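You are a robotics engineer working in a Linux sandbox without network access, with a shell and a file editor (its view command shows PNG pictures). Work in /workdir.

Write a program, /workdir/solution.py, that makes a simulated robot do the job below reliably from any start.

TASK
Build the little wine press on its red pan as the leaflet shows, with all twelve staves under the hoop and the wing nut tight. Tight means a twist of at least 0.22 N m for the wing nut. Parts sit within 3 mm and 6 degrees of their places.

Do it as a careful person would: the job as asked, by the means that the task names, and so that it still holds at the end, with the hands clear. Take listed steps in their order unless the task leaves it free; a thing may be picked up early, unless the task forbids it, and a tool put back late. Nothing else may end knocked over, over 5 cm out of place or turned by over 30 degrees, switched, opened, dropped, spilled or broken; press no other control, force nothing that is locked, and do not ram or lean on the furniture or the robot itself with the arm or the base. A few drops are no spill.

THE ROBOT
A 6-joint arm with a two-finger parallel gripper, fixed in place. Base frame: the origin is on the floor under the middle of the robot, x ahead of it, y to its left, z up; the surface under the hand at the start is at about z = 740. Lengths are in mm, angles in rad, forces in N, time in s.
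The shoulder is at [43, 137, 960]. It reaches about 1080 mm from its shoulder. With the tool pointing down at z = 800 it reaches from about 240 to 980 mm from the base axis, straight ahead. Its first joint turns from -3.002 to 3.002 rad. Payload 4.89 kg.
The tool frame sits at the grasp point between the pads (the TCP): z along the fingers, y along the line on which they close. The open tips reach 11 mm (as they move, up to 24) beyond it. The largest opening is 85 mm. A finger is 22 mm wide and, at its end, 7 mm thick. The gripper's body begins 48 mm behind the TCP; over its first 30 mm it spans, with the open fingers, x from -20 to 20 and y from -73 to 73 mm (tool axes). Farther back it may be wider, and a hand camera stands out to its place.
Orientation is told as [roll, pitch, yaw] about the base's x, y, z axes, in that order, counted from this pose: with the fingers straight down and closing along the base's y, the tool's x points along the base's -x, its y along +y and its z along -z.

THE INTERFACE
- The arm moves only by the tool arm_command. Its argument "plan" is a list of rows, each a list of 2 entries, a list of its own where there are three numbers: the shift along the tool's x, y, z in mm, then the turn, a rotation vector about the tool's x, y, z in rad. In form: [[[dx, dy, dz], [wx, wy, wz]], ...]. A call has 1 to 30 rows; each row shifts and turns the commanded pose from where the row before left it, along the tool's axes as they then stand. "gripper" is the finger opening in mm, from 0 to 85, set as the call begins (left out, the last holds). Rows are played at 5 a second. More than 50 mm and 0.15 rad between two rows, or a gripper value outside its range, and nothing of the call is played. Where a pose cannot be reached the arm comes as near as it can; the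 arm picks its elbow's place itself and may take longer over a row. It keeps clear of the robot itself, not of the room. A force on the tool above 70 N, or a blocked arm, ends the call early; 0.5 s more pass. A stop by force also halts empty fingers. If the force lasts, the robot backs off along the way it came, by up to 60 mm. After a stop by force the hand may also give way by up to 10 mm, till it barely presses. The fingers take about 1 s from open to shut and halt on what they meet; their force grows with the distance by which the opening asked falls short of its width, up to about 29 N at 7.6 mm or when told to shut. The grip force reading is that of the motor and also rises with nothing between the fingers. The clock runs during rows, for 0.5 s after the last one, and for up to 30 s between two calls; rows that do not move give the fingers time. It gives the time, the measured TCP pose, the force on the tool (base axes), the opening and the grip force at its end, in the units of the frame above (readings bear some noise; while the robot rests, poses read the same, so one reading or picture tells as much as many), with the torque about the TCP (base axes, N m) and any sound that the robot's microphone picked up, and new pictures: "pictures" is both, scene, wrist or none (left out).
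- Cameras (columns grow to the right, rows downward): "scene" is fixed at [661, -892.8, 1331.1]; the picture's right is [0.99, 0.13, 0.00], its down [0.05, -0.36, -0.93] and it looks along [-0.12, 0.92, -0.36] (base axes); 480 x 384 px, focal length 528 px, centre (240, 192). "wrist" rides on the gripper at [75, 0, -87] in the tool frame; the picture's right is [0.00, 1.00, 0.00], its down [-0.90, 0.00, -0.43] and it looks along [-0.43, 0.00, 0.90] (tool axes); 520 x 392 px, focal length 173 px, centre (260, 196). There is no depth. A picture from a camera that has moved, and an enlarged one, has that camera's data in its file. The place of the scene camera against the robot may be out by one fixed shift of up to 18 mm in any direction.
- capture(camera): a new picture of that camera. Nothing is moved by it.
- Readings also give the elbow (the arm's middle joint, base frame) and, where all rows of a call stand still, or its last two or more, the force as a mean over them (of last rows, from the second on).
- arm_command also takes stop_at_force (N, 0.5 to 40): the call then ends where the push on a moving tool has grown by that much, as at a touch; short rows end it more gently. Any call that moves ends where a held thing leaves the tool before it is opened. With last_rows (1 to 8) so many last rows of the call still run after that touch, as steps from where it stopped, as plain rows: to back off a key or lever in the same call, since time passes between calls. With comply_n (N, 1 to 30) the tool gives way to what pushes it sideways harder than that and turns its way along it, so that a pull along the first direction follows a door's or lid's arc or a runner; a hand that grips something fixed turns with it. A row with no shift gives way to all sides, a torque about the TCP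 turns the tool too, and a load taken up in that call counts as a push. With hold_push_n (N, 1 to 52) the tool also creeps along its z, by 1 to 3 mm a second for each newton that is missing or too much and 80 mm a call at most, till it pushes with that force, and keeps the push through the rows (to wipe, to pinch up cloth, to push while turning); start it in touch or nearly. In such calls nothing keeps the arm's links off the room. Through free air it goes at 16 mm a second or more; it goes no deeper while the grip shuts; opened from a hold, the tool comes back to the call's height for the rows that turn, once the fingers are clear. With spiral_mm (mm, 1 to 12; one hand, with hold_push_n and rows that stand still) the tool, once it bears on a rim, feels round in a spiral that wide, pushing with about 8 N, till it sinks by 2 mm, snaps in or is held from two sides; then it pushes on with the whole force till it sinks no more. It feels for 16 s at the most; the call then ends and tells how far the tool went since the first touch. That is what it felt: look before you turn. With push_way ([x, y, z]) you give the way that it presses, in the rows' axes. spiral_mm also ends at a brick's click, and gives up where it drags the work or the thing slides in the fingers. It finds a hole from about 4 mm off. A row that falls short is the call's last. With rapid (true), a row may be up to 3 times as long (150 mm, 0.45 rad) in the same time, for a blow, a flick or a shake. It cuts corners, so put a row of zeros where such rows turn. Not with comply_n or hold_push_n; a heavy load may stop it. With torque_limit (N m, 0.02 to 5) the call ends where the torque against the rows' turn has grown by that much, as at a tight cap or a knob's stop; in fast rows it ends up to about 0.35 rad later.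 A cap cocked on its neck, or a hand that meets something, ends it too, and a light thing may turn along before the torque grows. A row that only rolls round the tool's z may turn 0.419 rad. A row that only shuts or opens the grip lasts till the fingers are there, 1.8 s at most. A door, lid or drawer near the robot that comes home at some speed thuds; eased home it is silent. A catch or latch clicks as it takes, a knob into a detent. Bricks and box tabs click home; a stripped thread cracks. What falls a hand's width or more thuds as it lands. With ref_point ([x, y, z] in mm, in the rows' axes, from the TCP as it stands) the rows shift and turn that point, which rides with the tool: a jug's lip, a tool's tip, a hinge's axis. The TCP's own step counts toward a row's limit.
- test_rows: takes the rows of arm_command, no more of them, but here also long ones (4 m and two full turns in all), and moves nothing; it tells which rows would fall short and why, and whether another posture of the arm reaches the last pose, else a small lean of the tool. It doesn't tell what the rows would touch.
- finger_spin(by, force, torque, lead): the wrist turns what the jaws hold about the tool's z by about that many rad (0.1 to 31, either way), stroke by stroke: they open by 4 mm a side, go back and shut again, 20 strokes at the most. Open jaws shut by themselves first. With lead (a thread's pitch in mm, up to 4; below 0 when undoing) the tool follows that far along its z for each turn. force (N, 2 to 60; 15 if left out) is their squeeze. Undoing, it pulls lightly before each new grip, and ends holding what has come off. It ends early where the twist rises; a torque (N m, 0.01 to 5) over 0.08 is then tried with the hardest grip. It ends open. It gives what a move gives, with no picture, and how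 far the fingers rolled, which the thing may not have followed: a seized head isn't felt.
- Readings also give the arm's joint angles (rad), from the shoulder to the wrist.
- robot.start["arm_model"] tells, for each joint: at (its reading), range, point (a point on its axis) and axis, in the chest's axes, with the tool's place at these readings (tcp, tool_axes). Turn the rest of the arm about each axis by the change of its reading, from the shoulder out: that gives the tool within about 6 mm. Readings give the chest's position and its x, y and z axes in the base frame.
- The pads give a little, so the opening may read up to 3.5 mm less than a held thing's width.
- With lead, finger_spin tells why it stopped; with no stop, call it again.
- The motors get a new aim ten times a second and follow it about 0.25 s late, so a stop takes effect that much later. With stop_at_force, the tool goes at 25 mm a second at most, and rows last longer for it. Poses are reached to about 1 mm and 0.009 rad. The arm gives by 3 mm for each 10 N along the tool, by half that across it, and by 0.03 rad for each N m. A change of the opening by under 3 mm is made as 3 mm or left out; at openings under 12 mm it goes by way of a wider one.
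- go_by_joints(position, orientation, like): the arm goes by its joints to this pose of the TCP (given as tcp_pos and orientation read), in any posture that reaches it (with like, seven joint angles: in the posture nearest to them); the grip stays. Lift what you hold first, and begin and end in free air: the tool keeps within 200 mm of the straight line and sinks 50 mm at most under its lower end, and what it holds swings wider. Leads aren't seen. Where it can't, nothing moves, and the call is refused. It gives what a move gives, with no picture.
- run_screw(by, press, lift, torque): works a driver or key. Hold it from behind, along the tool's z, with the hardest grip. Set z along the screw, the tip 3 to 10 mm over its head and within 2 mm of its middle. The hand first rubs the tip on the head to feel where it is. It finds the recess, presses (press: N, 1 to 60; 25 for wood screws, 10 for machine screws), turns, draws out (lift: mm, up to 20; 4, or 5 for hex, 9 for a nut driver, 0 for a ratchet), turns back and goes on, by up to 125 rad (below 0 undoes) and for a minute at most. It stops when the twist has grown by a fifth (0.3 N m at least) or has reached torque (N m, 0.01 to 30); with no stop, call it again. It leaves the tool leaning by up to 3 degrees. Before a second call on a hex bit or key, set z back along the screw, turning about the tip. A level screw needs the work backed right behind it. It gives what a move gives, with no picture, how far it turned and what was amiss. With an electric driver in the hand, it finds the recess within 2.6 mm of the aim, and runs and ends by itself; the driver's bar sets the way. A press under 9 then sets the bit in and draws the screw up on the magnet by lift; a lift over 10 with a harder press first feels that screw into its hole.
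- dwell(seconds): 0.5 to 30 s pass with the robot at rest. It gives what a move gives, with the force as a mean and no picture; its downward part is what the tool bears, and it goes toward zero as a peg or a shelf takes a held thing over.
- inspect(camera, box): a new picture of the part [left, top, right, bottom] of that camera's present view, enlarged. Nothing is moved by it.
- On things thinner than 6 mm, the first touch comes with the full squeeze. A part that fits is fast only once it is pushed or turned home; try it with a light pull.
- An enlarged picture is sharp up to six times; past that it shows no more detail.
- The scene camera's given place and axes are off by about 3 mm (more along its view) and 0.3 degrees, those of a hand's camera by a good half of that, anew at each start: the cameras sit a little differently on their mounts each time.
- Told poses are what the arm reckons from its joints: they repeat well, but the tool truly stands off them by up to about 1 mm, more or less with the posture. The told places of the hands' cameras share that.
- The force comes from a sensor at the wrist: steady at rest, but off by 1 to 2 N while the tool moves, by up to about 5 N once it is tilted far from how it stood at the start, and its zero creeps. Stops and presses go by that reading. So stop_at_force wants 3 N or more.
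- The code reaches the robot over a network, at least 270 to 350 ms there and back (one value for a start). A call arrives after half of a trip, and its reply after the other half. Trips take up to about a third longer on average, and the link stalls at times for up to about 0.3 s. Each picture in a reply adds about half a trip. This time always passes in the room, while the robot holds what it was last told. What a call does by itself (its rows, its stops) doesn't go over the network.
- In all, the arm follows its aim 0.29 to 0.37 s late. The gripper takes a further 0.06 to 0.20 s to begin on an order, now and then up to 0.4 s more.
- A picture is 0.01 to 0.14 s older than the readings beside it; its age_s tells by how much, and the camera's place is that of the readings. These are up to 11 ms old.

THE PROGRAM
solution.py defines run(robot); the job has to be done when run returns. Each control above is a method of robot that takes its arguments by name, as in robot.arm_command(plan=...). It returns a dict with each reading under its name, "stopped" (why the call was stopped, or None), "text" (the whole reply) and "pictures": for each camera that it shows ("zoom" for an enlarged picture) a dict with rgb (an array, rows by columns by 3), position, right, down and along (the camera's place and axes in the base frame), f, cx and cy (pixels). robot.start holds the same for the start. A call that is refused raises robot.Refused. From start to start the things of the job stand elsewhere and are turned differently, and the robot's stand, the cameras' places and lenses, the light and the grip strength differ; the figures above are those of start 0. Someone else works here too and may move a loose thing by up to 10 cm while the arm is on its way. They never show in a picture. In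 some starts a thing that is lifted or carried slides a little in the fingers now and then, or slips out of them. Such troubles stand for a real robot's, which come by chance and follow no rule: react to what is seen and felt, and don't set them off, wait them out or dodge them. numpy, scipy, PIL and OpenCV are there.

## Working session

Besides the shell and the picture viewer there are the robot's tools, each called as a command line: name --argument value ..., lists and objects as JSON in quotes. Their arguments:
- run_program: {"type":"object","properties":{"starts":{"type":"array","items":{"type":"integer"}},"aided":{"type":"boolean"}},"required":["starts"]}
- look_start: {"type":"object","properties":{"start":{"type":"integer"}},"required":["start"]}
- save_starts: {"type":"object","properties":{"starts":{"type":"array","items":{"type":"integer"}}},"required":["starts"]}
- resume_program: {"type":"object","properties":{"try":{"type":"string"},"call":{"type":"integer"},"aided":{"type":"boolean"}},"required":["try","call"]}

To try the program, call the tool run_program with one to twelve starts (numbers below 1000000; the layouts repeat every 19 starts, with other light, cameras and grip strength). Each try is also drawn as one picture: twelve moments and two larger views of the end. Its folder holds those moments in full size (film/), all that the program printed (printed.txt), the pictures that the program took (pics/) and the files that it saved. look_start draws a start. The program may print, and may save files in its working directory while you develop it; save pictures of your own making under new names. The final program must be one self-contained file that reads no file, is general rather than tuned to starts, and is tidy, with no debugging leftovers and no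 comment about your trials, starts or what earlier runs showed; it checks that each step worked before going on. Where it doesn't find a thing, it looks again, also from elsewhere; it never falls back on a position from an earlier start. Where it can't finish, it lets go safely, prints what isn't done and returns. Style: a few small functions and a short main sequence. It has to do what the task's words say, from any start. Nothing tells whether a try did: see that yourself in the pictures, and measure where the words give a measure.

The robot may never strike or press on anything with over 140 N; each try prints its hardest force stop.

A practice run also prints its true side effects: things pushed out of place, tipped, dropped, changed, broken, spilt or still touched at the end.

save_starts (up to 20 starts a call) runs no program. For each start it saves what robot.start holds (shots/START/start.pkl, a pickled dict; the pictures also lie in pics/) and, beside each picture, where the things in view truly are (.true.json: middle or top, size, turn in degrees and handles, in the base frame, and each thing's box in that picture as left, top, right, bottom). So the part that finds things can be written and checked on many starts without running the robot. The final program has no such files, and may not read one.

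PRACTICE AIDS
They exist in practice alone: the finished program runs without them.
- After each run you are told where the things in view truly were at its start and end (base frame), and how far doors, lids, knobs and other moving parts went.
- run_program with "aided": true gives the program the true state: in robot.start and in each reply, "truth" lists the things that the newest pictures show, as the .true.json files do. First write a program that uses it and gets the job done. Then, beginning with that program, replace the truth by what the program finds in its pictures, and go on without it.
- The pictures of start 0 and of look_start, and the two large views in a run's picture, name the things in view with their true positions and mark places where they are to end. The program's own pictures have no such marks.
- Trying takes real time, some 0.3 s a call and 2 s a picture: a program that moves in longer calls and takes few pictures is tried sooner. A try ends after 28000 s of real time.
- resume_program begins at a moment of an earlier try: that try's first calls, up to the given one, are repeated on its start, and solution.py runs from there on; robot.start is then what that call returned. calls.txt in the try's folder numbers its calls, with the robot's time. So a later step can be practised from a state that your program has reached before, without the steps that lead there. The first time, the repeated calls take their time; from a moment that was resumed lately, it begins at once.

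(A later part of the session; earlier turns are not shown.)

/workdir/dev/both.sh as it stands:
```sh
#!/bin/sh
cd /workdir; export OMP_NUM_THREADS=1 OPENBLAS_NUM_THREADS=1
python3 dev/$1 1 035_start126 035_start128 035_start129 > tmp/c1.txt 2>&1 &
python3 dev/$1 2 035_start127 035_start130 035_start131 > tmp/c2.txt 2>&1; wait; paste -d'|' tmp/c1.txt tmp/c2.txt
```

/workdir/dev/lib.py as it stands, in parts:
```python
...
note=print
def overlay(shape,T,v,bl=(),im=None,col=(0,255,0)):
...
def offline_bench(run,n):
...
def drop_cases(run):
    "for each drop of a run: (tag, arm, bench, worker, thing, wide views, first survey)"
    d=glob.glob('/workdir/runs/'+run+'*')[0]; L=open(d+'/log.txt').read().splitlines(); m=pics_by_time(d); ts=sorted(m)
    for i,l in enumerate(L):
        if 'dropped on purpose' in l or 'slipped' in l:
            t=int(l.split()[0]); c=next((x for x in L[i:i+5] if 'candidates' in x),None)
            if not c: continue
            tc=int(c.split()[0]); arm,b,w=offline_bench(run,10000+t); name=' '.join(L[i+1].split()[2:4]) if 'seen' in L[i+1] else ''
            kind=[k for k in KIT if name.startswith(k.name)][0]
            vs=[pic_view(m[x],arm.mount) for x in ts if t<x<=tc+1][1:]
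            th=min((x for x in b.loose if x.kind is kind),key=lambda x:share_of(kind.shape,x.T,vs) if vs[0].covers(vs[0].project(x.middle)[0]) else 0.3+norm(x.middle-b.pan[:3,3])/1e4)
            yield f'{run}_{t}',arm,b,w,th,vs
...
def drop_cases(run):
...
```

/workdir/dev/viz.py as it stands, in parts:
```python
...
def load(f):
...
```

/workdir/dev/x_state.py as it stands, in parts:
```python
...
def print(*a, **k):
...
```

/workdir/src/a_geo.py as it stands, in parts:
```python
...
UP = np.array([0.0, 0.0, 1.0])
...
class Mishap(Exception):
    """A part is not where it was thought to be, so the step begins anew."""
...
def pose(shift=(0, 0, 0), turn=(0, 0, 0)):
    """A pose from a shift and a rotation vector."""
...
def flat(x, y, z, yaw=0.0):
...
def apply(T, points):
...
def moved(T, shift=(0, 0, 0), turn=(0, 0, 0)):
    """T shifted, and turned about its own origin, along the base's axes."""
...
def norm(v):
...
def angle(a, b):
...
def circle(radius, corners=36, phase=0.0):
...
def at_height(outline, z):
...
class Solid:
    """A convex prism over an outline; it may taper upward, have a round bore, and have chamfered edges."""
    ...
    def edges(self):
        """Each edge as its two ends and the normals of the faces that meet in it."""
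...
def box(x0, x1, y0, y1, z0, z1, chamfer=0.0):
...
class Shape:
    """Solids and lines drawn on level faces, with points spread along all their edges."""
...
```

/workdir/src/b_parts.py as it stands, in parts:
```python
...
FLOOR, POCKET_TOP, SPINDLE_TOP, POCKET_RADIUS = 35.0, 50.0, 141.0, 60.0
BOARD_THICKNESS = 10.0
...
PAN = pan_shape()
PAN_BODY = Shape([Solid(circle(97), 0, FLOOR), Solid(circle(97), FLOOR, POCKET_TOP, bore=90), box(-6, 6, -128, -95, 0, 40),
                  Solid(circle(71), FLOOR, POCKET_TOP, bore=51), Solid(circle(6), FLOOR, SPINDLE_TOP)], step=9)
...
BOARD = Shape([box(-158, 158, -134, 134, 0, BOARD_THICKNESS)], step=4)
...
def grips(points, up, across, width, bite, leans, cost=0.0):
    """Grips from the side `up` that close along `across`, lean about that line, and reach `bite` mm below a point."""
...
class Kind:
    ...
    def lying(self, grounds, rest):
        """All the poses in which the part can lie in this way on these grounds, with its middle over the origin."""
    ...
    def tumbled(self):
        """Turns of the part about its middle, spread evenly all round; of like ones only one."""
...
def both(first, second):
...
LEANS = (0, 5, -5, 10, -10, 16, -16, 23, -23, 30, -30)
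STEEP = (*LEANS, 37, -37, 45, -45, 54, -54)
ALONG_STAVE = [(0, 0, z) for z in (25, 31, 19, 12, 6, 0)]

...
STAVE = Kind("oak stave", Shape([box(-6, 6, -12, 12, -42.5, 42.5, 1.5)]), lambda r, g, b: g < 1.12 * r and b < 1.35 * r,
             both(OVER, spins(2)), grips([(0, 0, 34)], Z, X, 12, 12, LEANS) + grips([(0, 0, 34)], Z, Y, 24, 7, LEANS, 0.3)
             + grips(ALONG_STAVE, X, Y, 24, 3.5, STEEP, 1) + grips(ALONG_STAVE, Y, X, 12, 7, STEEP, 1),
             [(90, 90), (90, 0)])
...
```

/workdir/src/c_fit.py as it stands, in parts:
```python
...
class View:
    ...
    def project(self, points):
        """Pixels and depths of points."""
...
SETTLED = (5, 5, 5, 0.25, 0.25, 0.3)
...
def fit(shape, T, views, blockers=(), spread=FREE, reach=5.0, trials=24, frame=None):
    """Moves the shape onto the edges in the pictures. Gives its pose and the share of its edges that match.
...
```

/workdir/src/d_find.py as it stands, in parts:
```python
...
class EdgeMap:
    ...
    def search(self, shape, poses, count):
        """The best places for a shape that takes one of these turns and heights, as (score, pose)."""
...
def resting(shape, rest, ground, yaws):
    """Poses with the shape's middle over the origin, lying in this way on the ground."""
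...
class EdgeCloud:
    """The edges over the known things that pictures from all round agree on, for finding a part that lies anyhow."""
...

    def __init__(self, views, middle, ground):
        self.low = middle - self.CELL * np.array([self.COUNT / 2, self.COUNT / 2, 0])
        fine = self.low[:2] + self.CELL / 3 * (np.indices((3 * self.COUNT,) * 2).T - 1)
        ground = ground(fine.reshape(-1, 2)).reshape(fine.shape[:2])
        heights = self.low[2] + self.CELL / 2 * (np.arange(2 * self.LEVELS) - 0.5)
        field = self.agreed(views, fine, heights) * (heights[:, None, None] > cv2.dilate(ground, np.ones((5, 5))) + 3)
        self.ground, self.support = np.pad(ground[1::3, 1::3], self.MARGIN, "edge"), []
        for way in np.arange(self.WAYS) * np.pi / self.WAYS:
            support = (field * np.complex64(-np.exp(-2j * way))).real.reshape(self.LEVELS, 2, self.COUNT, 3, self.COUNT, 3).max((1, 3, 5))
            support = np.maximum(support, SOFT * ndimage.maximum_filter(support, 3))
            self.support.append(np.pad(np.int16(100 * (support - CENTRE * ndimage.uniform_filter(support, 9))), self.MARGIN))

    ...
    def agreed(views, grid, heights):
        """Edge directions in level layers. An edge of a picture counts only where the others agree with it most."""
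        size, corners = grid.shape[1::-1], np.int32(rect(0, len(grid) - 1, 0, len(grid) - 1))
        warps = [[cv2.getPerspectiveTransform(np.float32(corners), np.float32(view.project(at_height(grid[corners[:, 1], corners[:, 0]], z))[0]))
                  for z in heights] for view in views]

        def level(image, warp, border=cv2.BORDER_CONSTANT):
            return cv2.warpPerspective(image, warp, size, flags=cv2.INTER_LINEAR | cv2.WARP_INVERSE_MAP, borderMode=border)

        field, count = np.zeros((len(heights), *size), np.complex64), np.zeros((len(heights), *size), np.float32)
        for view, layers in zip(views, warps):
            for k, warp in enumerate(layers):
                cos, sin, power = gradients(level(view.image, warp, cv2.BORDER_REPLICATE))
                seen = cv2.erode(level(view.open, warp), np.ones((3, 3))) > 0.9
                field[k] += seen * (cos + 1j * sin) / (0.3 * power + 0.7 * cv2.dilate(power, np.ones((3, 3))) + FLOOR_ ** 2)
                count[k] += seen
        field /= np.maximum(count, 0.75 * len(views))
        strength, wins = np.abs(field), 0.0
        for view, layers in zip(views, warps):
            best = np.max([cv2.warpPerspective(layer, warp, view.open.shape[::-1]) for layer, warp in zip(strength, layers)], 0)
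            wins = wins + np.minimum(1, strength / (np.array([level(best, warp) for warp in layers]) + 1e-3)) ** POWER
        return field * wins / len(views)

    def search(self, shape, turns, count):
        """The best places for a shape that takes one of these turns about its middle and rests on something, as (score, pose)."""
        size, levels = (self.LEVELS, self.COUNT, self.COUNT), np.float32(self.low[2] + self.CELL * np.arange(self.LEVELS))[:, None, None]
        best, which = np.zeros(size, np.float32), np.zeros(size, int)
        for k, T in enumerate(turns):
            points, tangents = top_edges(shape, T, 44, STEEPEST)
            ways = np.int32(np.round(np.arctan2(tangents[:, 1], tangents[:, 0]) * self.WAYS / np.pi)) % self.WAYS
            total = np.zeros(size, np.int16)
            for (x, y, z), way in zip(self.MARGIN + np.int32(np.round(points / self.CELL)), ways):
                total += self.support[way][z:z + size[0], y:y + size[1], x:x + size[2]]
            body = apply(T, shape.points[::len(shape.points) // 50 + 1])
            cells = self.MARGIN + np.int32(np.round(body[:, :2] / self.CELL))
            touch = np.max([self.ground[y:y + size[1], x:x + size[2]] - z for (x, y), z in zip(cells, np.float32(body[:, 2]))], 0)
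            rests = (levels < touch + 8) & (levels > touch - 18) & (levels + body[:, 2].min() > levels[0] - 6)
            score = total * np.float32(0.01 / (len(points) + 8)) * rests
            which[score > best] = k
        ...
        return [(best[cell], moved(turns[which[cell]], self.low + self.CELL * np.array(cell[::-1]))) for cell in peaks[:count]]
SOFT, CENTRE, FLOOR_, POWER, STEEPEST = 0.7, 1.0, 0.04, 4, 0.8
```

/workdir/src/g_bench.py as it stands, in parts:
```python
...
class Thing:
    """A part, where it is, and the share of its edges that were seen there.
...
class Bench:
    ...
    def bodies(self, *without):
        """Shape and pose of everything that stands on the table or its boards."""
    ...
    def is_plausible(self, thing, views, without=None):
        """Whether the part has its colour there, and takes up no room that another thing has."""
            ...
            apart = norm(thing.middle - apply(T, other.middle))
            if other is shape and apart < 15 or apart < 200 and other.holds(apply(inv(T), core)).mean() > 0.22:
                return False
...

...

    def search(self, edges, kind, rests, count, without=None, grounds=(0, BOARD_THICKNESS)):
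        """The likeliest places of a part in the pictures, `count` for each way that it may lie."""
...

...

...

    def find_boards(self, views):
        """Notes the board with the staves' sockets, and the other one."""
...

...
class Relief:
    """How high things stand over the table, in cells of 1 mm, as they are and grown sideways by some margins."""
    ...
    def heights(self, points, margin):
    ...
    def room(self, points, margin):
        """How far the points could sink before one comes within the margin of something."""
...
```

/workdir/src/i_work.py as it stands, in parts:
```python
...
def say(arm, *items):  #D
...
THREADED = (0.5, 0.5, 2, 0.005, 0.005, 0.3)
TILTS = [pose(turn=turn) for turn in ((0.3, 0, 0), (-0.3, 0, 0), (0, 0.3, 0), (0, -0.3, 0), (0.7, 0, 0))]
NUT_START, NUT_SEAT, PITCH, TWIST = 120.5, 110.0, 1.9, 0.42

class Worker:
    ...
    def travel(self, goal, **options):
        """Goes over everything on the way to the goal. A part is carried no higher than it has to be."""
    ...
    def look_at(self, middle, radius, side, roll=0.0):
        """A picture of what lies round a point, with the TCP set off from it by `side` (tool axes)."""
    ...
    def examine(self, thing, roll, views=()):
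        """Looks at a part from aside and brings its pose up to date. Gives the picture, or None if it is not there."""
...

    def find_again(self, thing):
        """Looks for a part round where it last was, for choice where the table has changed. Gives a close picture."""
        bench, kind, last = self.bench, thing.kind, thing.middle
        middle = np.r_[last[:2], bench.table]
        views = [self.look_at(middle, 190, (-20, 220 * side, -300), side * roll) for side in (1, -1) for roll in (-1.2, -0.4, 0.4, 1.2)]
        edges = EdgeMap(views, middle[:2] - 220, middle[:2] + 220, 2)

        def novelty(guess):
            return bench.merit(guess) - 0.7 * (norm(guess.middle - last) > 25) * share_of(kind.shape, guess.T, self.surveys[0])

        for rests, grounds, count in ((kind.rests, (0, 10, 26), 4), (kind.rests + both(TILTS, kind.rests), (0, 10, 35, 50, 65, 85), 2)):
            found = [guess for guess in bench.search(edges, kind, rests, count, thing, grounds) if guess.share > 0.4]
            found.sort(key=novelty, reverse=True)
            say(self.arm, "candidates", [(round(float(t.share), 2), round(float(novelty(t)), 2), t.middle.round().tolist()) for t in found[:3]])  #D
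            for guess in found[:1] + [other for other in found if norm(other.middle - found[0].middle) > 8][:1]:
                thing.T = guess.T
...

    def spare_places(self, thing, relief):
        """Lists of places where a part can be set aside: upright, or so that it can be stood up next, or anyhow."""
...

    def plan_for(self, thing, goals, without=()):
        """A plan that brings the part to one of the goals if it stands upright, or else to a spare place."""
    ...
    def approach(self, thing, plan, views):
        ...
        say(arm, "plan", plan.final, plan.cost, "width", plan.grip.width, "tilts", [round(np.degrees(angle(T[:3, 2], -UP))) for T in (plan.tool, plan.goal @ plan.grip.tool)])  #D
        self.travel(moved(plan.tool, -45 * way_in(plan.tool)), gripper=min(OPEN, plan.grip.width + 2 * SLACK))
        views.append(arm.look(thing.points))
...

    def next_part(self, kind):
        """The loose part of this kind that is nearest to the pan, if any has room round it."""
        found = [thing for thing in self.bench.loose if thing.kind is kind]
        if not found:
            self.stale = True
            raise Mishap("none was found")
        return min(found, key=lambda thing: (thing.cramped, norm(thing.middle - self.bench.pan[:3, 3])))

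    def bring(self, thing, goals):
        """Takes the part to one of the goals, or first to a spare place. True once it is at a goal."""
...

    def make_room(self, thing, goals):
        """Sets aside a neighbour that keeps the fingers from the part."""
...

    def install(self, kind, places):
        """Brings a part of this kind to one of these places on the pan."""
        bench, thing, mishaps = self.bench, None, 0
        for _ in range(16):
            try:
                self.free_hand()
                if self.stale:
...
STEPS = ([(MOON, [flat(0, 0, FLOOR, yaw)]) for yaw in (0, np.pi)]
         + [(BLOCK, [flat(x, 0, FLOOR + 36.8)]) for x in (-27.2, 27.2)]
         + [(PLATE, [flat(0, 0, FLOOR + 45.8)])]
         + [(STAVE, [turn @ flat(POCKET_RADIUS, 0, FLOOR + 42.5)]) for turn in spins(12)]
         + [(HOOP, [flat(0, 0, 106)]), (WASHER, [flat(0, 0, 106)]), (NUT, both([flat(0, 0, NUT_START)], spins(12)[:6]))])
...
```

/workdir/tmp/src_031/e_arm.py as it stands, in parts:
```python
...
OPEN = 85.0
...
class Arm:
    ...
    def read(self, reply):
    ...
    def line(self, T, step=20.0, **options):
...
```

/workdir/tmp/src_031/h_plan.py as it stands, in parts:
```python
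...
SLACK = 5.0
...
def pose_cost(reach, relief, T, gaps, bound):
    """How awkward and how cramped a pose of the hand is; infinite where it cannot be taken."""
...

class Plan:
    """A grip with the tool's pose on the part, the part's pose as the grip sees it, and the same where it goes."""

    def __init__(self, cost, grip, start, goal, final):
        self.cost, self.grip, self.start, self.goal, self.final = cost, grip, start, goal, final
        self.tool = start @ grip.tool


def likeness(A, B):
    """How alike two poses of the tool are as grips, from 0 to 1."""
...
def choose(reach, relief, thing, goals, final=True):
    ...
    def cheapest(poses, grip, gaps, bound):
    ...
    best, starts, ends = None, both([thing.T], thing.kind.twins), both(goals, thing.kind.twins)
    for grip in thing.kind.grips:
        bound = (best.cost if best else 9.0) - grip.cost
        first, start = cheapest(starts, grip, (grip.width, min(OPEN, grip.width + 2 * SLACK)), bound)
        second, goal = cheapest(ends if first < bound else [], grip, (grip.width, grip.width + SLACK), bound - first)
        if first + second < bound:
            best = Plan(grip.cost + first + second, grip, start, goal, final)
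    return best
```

View /workdir/tmp/a.png

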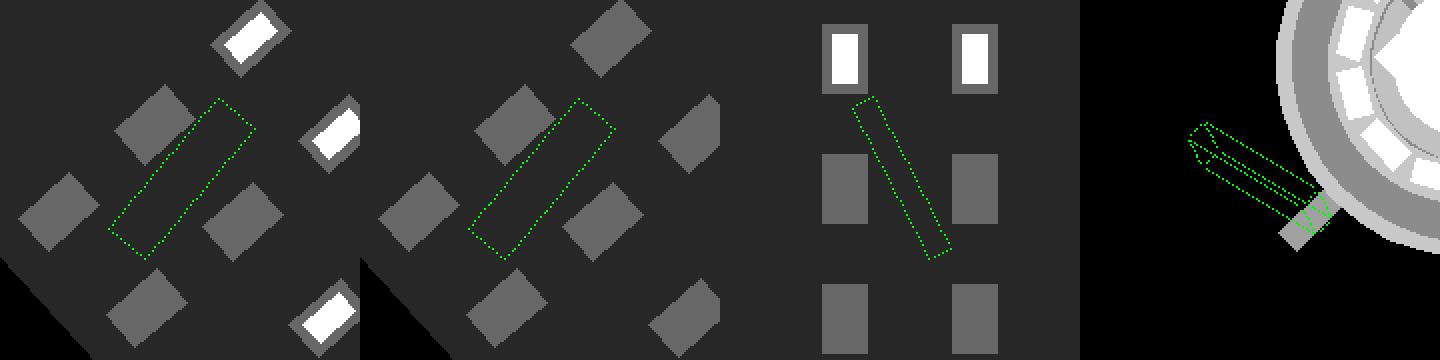

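```bash
cd /workdir; cp -r src tmp/src_035; python3 - <<'EOF'
def sub(f,*pairs):
    s=open(f).read()
    for a,b in pairs:
        assert s.count(a)==1,(f,a,s.count(a)); s=s.replace(a,b)
    open(f,'w').write(s)
def between(f,a,b):
    s=open(f).read(); return s[s.index(a):s.index(b)]
sub('src/d_find.py',("SOFT, CENTRE, FLOOR_, POWER, STEEPEST = 0.7, 1.0, 0.04, 4, 0.8\n",""),("SOFT *","0.7 *"),("CENTRE * ",""),("FLOOR_ **","0.04 **"),("** POWER","** 4"),("44, STEEPEST","44, 0.8"),
 ("def __init__(self, views, middle, ground):","def __init__(self, views, middle, relief):"),("ground = ground(fine.reshape(-1, 2))","ground = relief.heights(fine.reshape(-1, 2), 0)"))
sub('src/b_parts.py',("(25, 31, 19, 12, 6, 0)]","(25, 31, 19, 12, 6, 0, 28, 22, 16, 9, 3, 34, 37)]"))
sub('src/g_bench.py',("mean() > 0.22","mean() > 0.3"),
 ("    def find_boards(self, views):",'''    def likely_poses(self, thing, views, middle):
        """How the part may lie near a point, the likeliest first, by pictures from all round."""
        kind, blockers = thing.kind, self.bodies(thing)
        found = [(score, T, 0) for score, T in EdgeCloud(views, middle, Relief(self, thing)).search(kind.shape, kind.tumbled(), 25)]
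        for count, trials in ((25, 24), (6, 120)):
            found = [(score, *fit(kind.shape, T, views, blockers, SETTLED, 8, trials)) for score, T, _ in found[:count]]
            found = [item for item in found if self.is_plausible(Thing(kind, item[1]), views, thing)]
            found.sort(key=lambda item: -item[0] - item[2])
        note("candidates", [(round(float(a), 2), round(float(b), 2), apply(T, kind.shape.middle).round().tolist(), round(np.degrees(angle(T[:3, 2], UP)))) for a, T, b in found[:3]])  #D
        return [T for _, T, share in found if share > 0.42]

    def find_boards(self, views):'''),
 (between('src/g_bench.py',"    def search(self, edges, kind, rests, count, without","    def find_boards("),'''    def search(self, edges, kind, rests, count):
        """The likeliest places of a part on the table or a board, `count` for each way that it may lie."""
        relief, found = Relief(self), []

        def is_possible(thing):
            stands = relief.room(thing.points, 3) < 8 and thing.points[:, 2].min() > self.table - 8
            return stands and self.is_plausible(thing, edges.views)

        for rest in rests:
            peaks = edges.search(kind.shape, kind.lying((self.table, self.table + BOARD_THICKNESS), rest), 12 * count)
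            for thing in itertools.islice(filter(is_possible, (Thing(kind, T) for _, T in peaks)), count):
                found.append(Thing(kind, *fit(kind.shape, thing.T, edges.views, self.bodies(), SETTLED, 9)))
        return list(filter(is_possible, found))

'''))
sub('src/h_plan.py',(between('src/h_plan.py','class Plan:','def likeness('),'''class Plan:
    """A grip and the opening for it, the part's pose as the grip sees it, and the same where it goes."""

    def __init__(self, cost, grip, gap, start, goal, final):
        self.cost, self.grip, self.gap, self.start, self.goal, self.final = cost, grip, gap, start, goal, final
        self.tool = start @ grip.tool


'''),
('''    for grip in thing.kind.grips:
        bound = (best.cost if best else 9.0) - grip.cost
        first, start = cheapest(starts, grip, (grip.width, min(OPEN, grip.width + 2 * SLACK)), bound)
''','''    for (play, price), grip in itertools.product(((2 * SLACK, 0), (SLACK, 0.9)), thing.kind.grips):
        bound, gap = (best.cost if best else 9.0) - grip.cost - price, min(OPEN, grip.width + play)
        first, start = cheapest(starts if bound > 0 else [], grip, (grip.width, gap), bound)
'''),("Plan(grip.cost + first + second, grip, start, goal, final)\n    return best",'''Plan(grip.cost + price + first + second, grip, gap, start, goal, final)
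    return best


def choose_drag(reach, relief, thing):
    """A pose of the shut fingertips on top of a part and a shift that draws it out into the open, or None."""
    def crowding(shift, margin):
        return np.mean(relief.heights(points + shift, margin) > points[:, 2].min() + 3)

    def cost(grip):
        return grip.cost + sum(pose_cost(reach, relief, T, (0,), 9.0) for T in (grip.tool, moved(grip.tool, shift)))

    points = thing.points
    shifts = [s for s in at_height(circle(45, 24), 0) if all(crowding(s * k, 0) < crowding(0, 0) + 0.02 for k in (0.2, 0.4, 0.7, 1))]
    if not shifts:
        return None
    shift = min(shifts, key=lambda s: crowding(s, 12) + crowding(s, 30) + crowding(s, 50))
    top = points[points[:, 2] > points[:, 2].max() - 3]
    spots = [top.mean(0) + share * (top[np.argmax(top @ shift)] - top.mean(0)) for share in (0, 0.4, 0.8)]
    best = min((grip for across in at_height(circle(1, 24), 0)[:12] for grip in grips(spots, UP, across, 0, -1, LEANS)), key=cost)
    return (best.tool, shift) if cost(best) < np.inf else None'''))
f='src/i_work.py'
sub(f,(between(f,"    def find_again(","    def spare_places("),'''    def find_again(self, thing):
        """Looks from all round for a part near where it last was. Gives a close picture of it."""
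        bench, middle = self.bench, np.r_[thing.middle[:2], self.bench.table]
        views = [self.look_at(middle, 190, (-20, 220 * side, -300), side * roll) for side in (1, -1) for roll in (-1.2, -0.4, 0.4, 1.2)]
        say(self.arm, "ring")  #D
        bench.mirages.append(thing.middle)
        for thing.T, roll in zip(bench.likely_poses(thing, views, middle), (0.0, 1.5, -1.5)):
            view = self.examine(thing, roll, views)
            if view:
                return view
        bench.loose.remove(thing)
        self.stale = True
        raise Mishap("it is not near where it was")

'''),
("gripper=min(OPEN, plan.grip.width + 2 * SLACK))","gripper=plan.gap)"),
("TILTS = [pose(turn=turn) for turn in ((0.3, 0, 0), (-0.3, 0, 0), (0, 0.3, 0), (0, -0.3, 0), (0.7, 0, 0))]\n",""),
(between(f,"    def next_part(","    def bring("),'''    def next_part(self, kind):
        """The loose part of this kind that is nearest to the pan, if any has room round it; or else a place to look for one."""
        bench = self.bench
        if not any(thing.kind is kind for thing in bench.loose):
            bench.loose.append(Thing(kind, [bench.pan, *bench.boards][len(self.surveys) % (1 + len(bench.boards))]))
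        found = [thing for thing in bench.loose if thing.kind is kind]
        return min(found, key=lambda thing: (thing.cramped, norm(thing.middle - bench.pan[:3, 3])))

'''),
(between(f,"    def make_room(","    def install("),'''    def drag(self, thing, tool, shift):
        """Presses on a part with the shut fingertips and draws it aside."""
        arm = self.arm
        say(arm, "drag", shift, np.degrees(angle(tool[:3, 2], -UP)))  #D
        self.travel(moved(tool, 30 * UP), gripper=0.0)
        arm.line(moved(tool, -6 * UP), 5, stop_at_force=4)
        arm.line(moved(arm.aim, shift), 4, hold_push_n=5, push_way=(-arm.aim[2, :3]).tolist())
        arm.line(moved(arm.aim, 45 * UP), 10)
        thing.T = moved(thing.T, shift)

    def make_room(self, thing, goals):
        """Sets aside a neighbour that keeps the fingers from the part, or else draws the part out into the open."""
        others = sorted(self.bench.loose, key=lambda other: norm(other.middle - thing.middle))
        for count in range(1, 5):
            if self.plan_for(thing, goals, others[:count]):
                return count > 1 and self.bring(others[count - 1], [])
        way = choose_drag(self.arm.reach, Relief(self.bench, thing), thing)
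        return way and self.drag(thing, *way)

'''),
("""        bench, thing, mishaps = self.bench, None, 0
        for _ in range(16):
            try:
""","""        bench, thing, mishaps, surveys = self.bench, None, 0, len(self.surveys)
        for _ in range(16):
            if len(self.surveys) > surveys + 5:
                break
            try:
"""))
EOF
sed -i "s/c=next((x for x in L\[i:i+5\] if 'candidates' in x),None)/c=next((x for x in L[i:i+5] if x.endswith(' ring') or 'candidates' in x),None)/" dev/lib.py
cat > dev/t_rack.py <<'EOF'
"staves lying flat in the empty rack and beside the pan: is there a plan or a drag?"
exec(open('/workdir/dev/lib.py').read())
rng=np.random.default_rng(int(sys.argv[1])); arm,b,w=offline_bench('035_start126' if sys.argv[1]=='1' else '031_start117',16)
b.loose=[t for t in b.loose if t.kind is not STAVE]; goals=both([b.pan],STEPS[16][1])
for where in ('rack','pan'):
  n=0
  while n<12:
    rest=STAVE.rests[1+rng.integers(2)]; a=rng.uniform(0,6.3)
    c=apply(b.boards[0],(rng.uniform(0,120),rng.uniform(-90,90),0)) if where=='rack' else b.pan[:3,3]+rng.uniform(100,135)*np.r_[np.cos(a),np.sin(a),0]
    th=Thing(STAVE,moved(resting(STAVE.shape,rest,b.table+10*(where=='rack'),[rng.uniform(0,6.3)])[0],(*c[:2],0))); R=Relief(b)
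    if R.room(th.points,0)<-0.5: continue
    n+=1; b.loose.append(th); t0=time.time(); p=w.plan_for(th,goals); s='plan %.1f gap+%d'%(p.cost,p.gap-p.grip.width) if p else 'none'
    if not p:
        d=choose_drag(arm.reach,R,th); s+=' nodrag'
        if d: th.T=moved(th.T,d[1]); s='drag %d'%np.degrees(angle(d[0][:3,2],-UP))+(' ok' if w.plan_for(th,goals) else ' still none')
    print(where,s,'%.0fs'%(time.time()-t0),flush=True); b.loose.remove(th)
EOF
dev/both.sh t_rack.py; dev/both.sh t_grip.py
```

```text
rack plan 2.9 gap+10 1s|rack plan 3.5 gap+10 1s
rack plan 2.8 gap+10 1s|rack plan 3.7 gap+10 1s
rack plan 3.4 gap+10 1s|rack plan 3.7 gap+10 1s
rack plan 3.6 gap+10 1s|rack plan 3.5 gap+10 1s
rack plan 2.9 gap+10 1s|rack plan 3.4 gap+10 1s
rack plan 3.9 gap+10 1s|rack plan 3.0 gap+10 1s
rack plan 4.0 gap+5 1s|rack plan 3.5 gap+10 1s
rack plan 4.1 gap+5 1s|rack plan 2.4 gap+10 1s
rack plan 3.8 gap+10 1s|rack plan 3.4 gap+10 1s
rack plan 3.8 gap+10 1s|rack plan 3.1 gap+10 1s
rack plan 4.3 gap+5 2s|rack plan 3.0 gap+10 1s
rack none nodrag 11s|rack plan 4.6 gap+5 1s
pan plan 2.6 gap+10 1s|pan plan 2.3 gap+10 1s
pan plan 2.5 gap+10 1s|pan drag 9 ok 15s
pan plan 2.4 gap+10 1s|pan plan 1.4 gap+10 0s
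pan plan 3.6 gap+10 1s|pan drag 0 ok 14s
pan plan 4.2 gap+5 1s|pan plan 3.1 gap+10 1s
pan plan 4.7 gap+10 1s|pan plan 2.7 gap+10 1s
pan drag 0 ok 14s|pan drag 9 ok 14s
pan plan 5.4 gap+5 1s|pan plan 2.3 gap+10 1s
pan drag 0 ok 9s|pan plan 3.0 gap+10 1s
pan plan 1.4 gap+10 0s|pan plan 2.2 gap+10 0s
pan plan 2.5 gap+10 1s|pan plan 2.3 gap+10 1s
pan drag 0 ok 14s|pan drag 29 ok 10s
126_210 block r339 z19 t89 NONE 3s|127_821 stave r244 z16 t90 w24:4>4 w24:22>66 w12:0>0 14s
128_1905 washer r82 z49 t112 NONE 3s|127_1348 stave r243 z16 t90 NONE 13s
129_2799 nut r25 z107 t47 NONE 7s|
```

```bash
cd /workdir; python3 - <<'EOF'
def sub(f,*pairs):
    s=open(f).read()
    for a,b in pairs:
        assert s.count(a)==1,(f,a,s.count(a)); s=s.replace(a,b)
    open(f,'w').write(s)
sub('src/b_parts.py',("9, 3, 34, 37)]","9, 3, 34, 37, 41, 45)]"))
sub('src/h_plan.py',("    shifts = [s for s in at_height(circle(45, 24), 0) if all(","    shifts = at_height(np.vstack([circle(45, 24), circle(18, 24)]), 0)\n    shifts = [s for s in shifts if all("))
EOF
cat > tmp/t.py <<'EOF'
exec(open('/workdir/dev/lib.py').read())
found=pickle.load(open('tmp/found035.pkl','rb')); ims=[]
for run,ts in (('035_start126',('210',)),('035_start128',('1905',)),('035_start129',('2799',)),('035_start131',('352',))):
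  for tag,arm,b,w,th,vs in drop_cases(run):
    if tag.split('_')[-1] not in ts: continue
    R=Relief(b,th); P=b.likely_poses(th,vs[:8],np.r_[th.middle[:2],b.table]); print(tag,[(t.kind.name,t.middle.round().tolist()) for t in b.loose if t.kind is th.kind])
    m=apply(P[0],th.kind.shape.middle) if P and '352' not in tag else np.array([311,479,749.]); row=[]
    for v in vs[:8]:
        im=overlay(th.kind.shape,P[0],v,b.bodies(th)) if P else overlay(BOARD,flat(0,0,0),v); x,y=v.project(m)[0]*2
        row.append(cv2.getRectSubPix(im,(190,190),(x,y)))
    ims.append(np.hstack(row))
cv2.imwrite('tmp/a.png',np.vstack(ims))
EOF
python3 tmp/t.py
```

```text
candidates [(0.39, 0.75, [597.0, -42.0, 749.0], 4), (0.12, 0.36, [797.0, 57.0, 760.0], 8), (0.12, 0.35, [804.0, 61.0, 759.0], 15)]
035_start126_210 [('pale block', [698.0, 82.0, 832.0]), ('pale block', [794.0, 78.0, 757.0])]
candidates [(0.13, 0.58, [483.0, 327.0, 789.0], 112), (0.13, 0.36, [580.0, 378.0, 812.0], 86), (0.13, 0.35, [444.0, 206.0, 754.0], 92)]
035_start128_1905 [('brass washer', [566.0, 329.0, 917.0])]
candidates [(0.17, 0.6, [677.0, -104.0, 847.0], 48), (0.13, 0.21, [660.0, -98.0, 854.0], 78), (0.11, 0.22, [657.0, -85.0, 850.0], 145)]
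035_start129_2799 [('wing nut', [676.0, -103.0, 930.0])]
candidates [(0.11, 0.32, [207.0, 623.0, 859.0], 64)]
035_start131_352 [('pale block', [97.0, 789.0, 748.0]), ('pale block', [277.0, 499.0, 876.0])]
```

View /workdir/tmp/a.png

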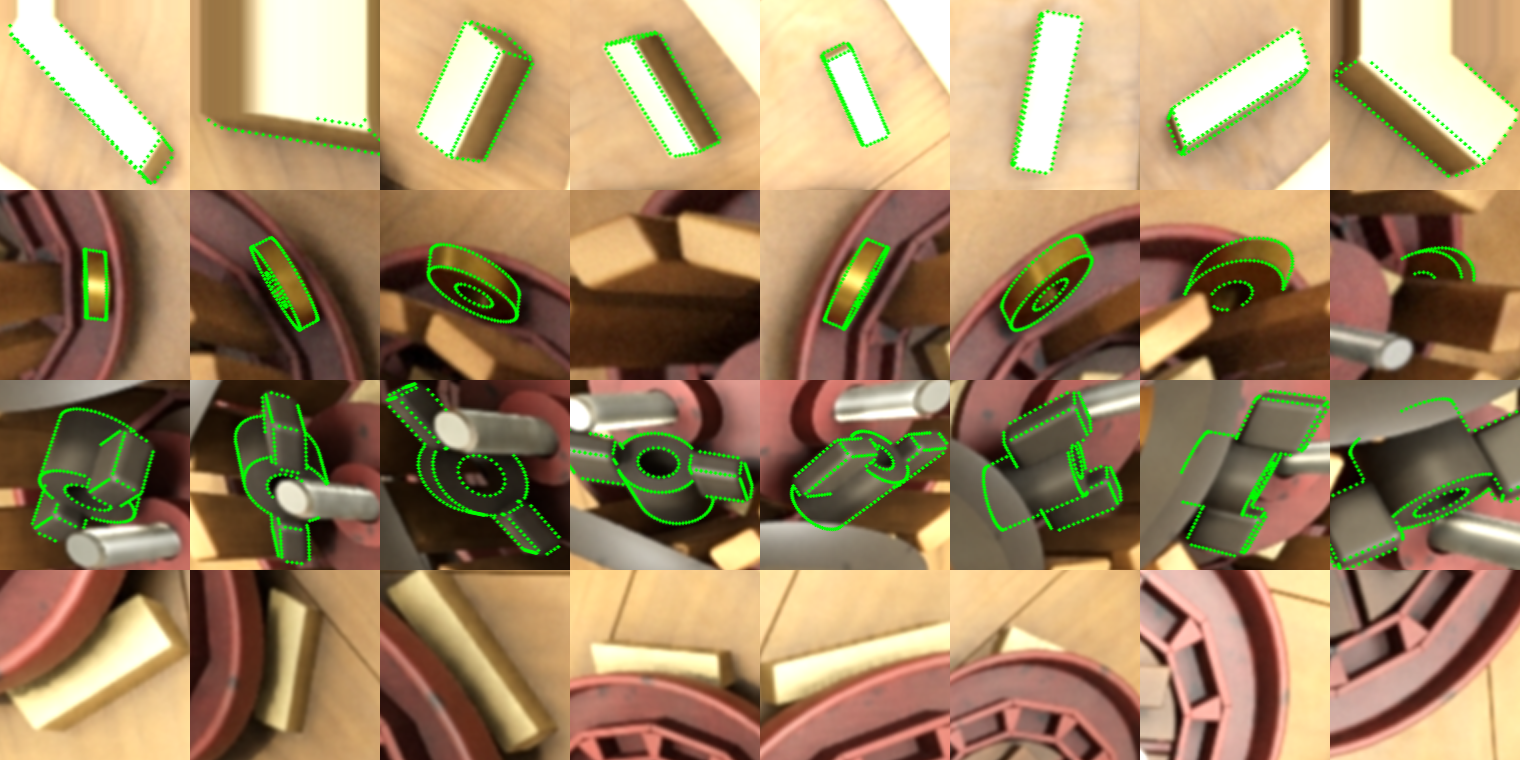

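```bash
cd /workdir; cat > dev/ed.py <<'EOF'
def sub(f,*pairs):
    f='/workdir/src/'+f; s=open(f).read()
    for a,b in pairs:
        assert s.count(a)==1,(f,a,s.count(a)); s=s.replace(a,b)
    open(f,'w').write(s)
def between(f,a,b):
    s=open('/workdir/src/'+f).read(); i=s.index(a); return s[i:s.index(b,i)]
EOF
python3 - <<'EOF'
exec(open('dev/ed.py').read())
sub('b_parts.py',("Shape([Solid(circle(97), 0, FLOOR), Solid(circle(97), FLOOR, POCKET_TOP, bore=90), box(-6, 6, -128, -95, 0, 40),","Shape([Solid(circle(97), 24, FLOOR), Solid(circle(97), FLOOR, POCKET_TOP, bore=90), box(-6, 6, -128, -95, 24, 40),"))
sub('d_find.py',("""            rests = (levels < touch + 8) & (levels > touch - 18) & (levels + body[:, 2].min() > levels[0] - 6)
""","""            lowest = levels + body[:, 2].min() - levels[0]
            rests = (levels < touch + 8) & ((levels > touch - 18) | (lowest < 6)) & (lowest > -6)
"""))
EOF
sed -i "s/for run,ts in .*:/for run,ts in (('035_start131',('352',)),('035_start130',('1346','1192'))):/; s/^    m=apply.*/    th.T=P[0]; goals=both([b.pan],STEPS[len(b.built)][1]); print(bool(w.plan_for(th,goals)),choose_drag(arm.reach,R,th)); continue/; s/^cv2.imwrite.*//" tmp/t.py; python3 tmp/t.py 2>&1 | cut -c1-200; dev/build.sh dev/x_state.py; timeout 500 python3 dev/smoke.py 90 2>&1 | tail -5
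```

```text
candidates []
035_start131_352 [('pale block', [97.0, 789.0, 748.0]), ('pale block', [277.0, 499.0, 876.0])]
Traceback (most recent call last):
  File "/workdir/tmp/t.py", line 7, in <module>
    th.T=P[0]; goals=both([b.pan],STEPS[len(b.built)][1]); print(bool(w.plan_for(th,goals)),choose_drag(arm.reach,R,th)); continue
         ~^^^
IndexError: list index out of range
1525 solution.py
  83 == step 3
  85 seen oak stave 0.66 [1.1, 0.0, 0.1, -0.0, 0.0, 0.0]
  85 plan False 0.21 width 12 tilts [5, 5]
  87 last 0.89 [1.5, 0.1, -0.0, -0.0, 0.0, -0.0]
smoke ok
```

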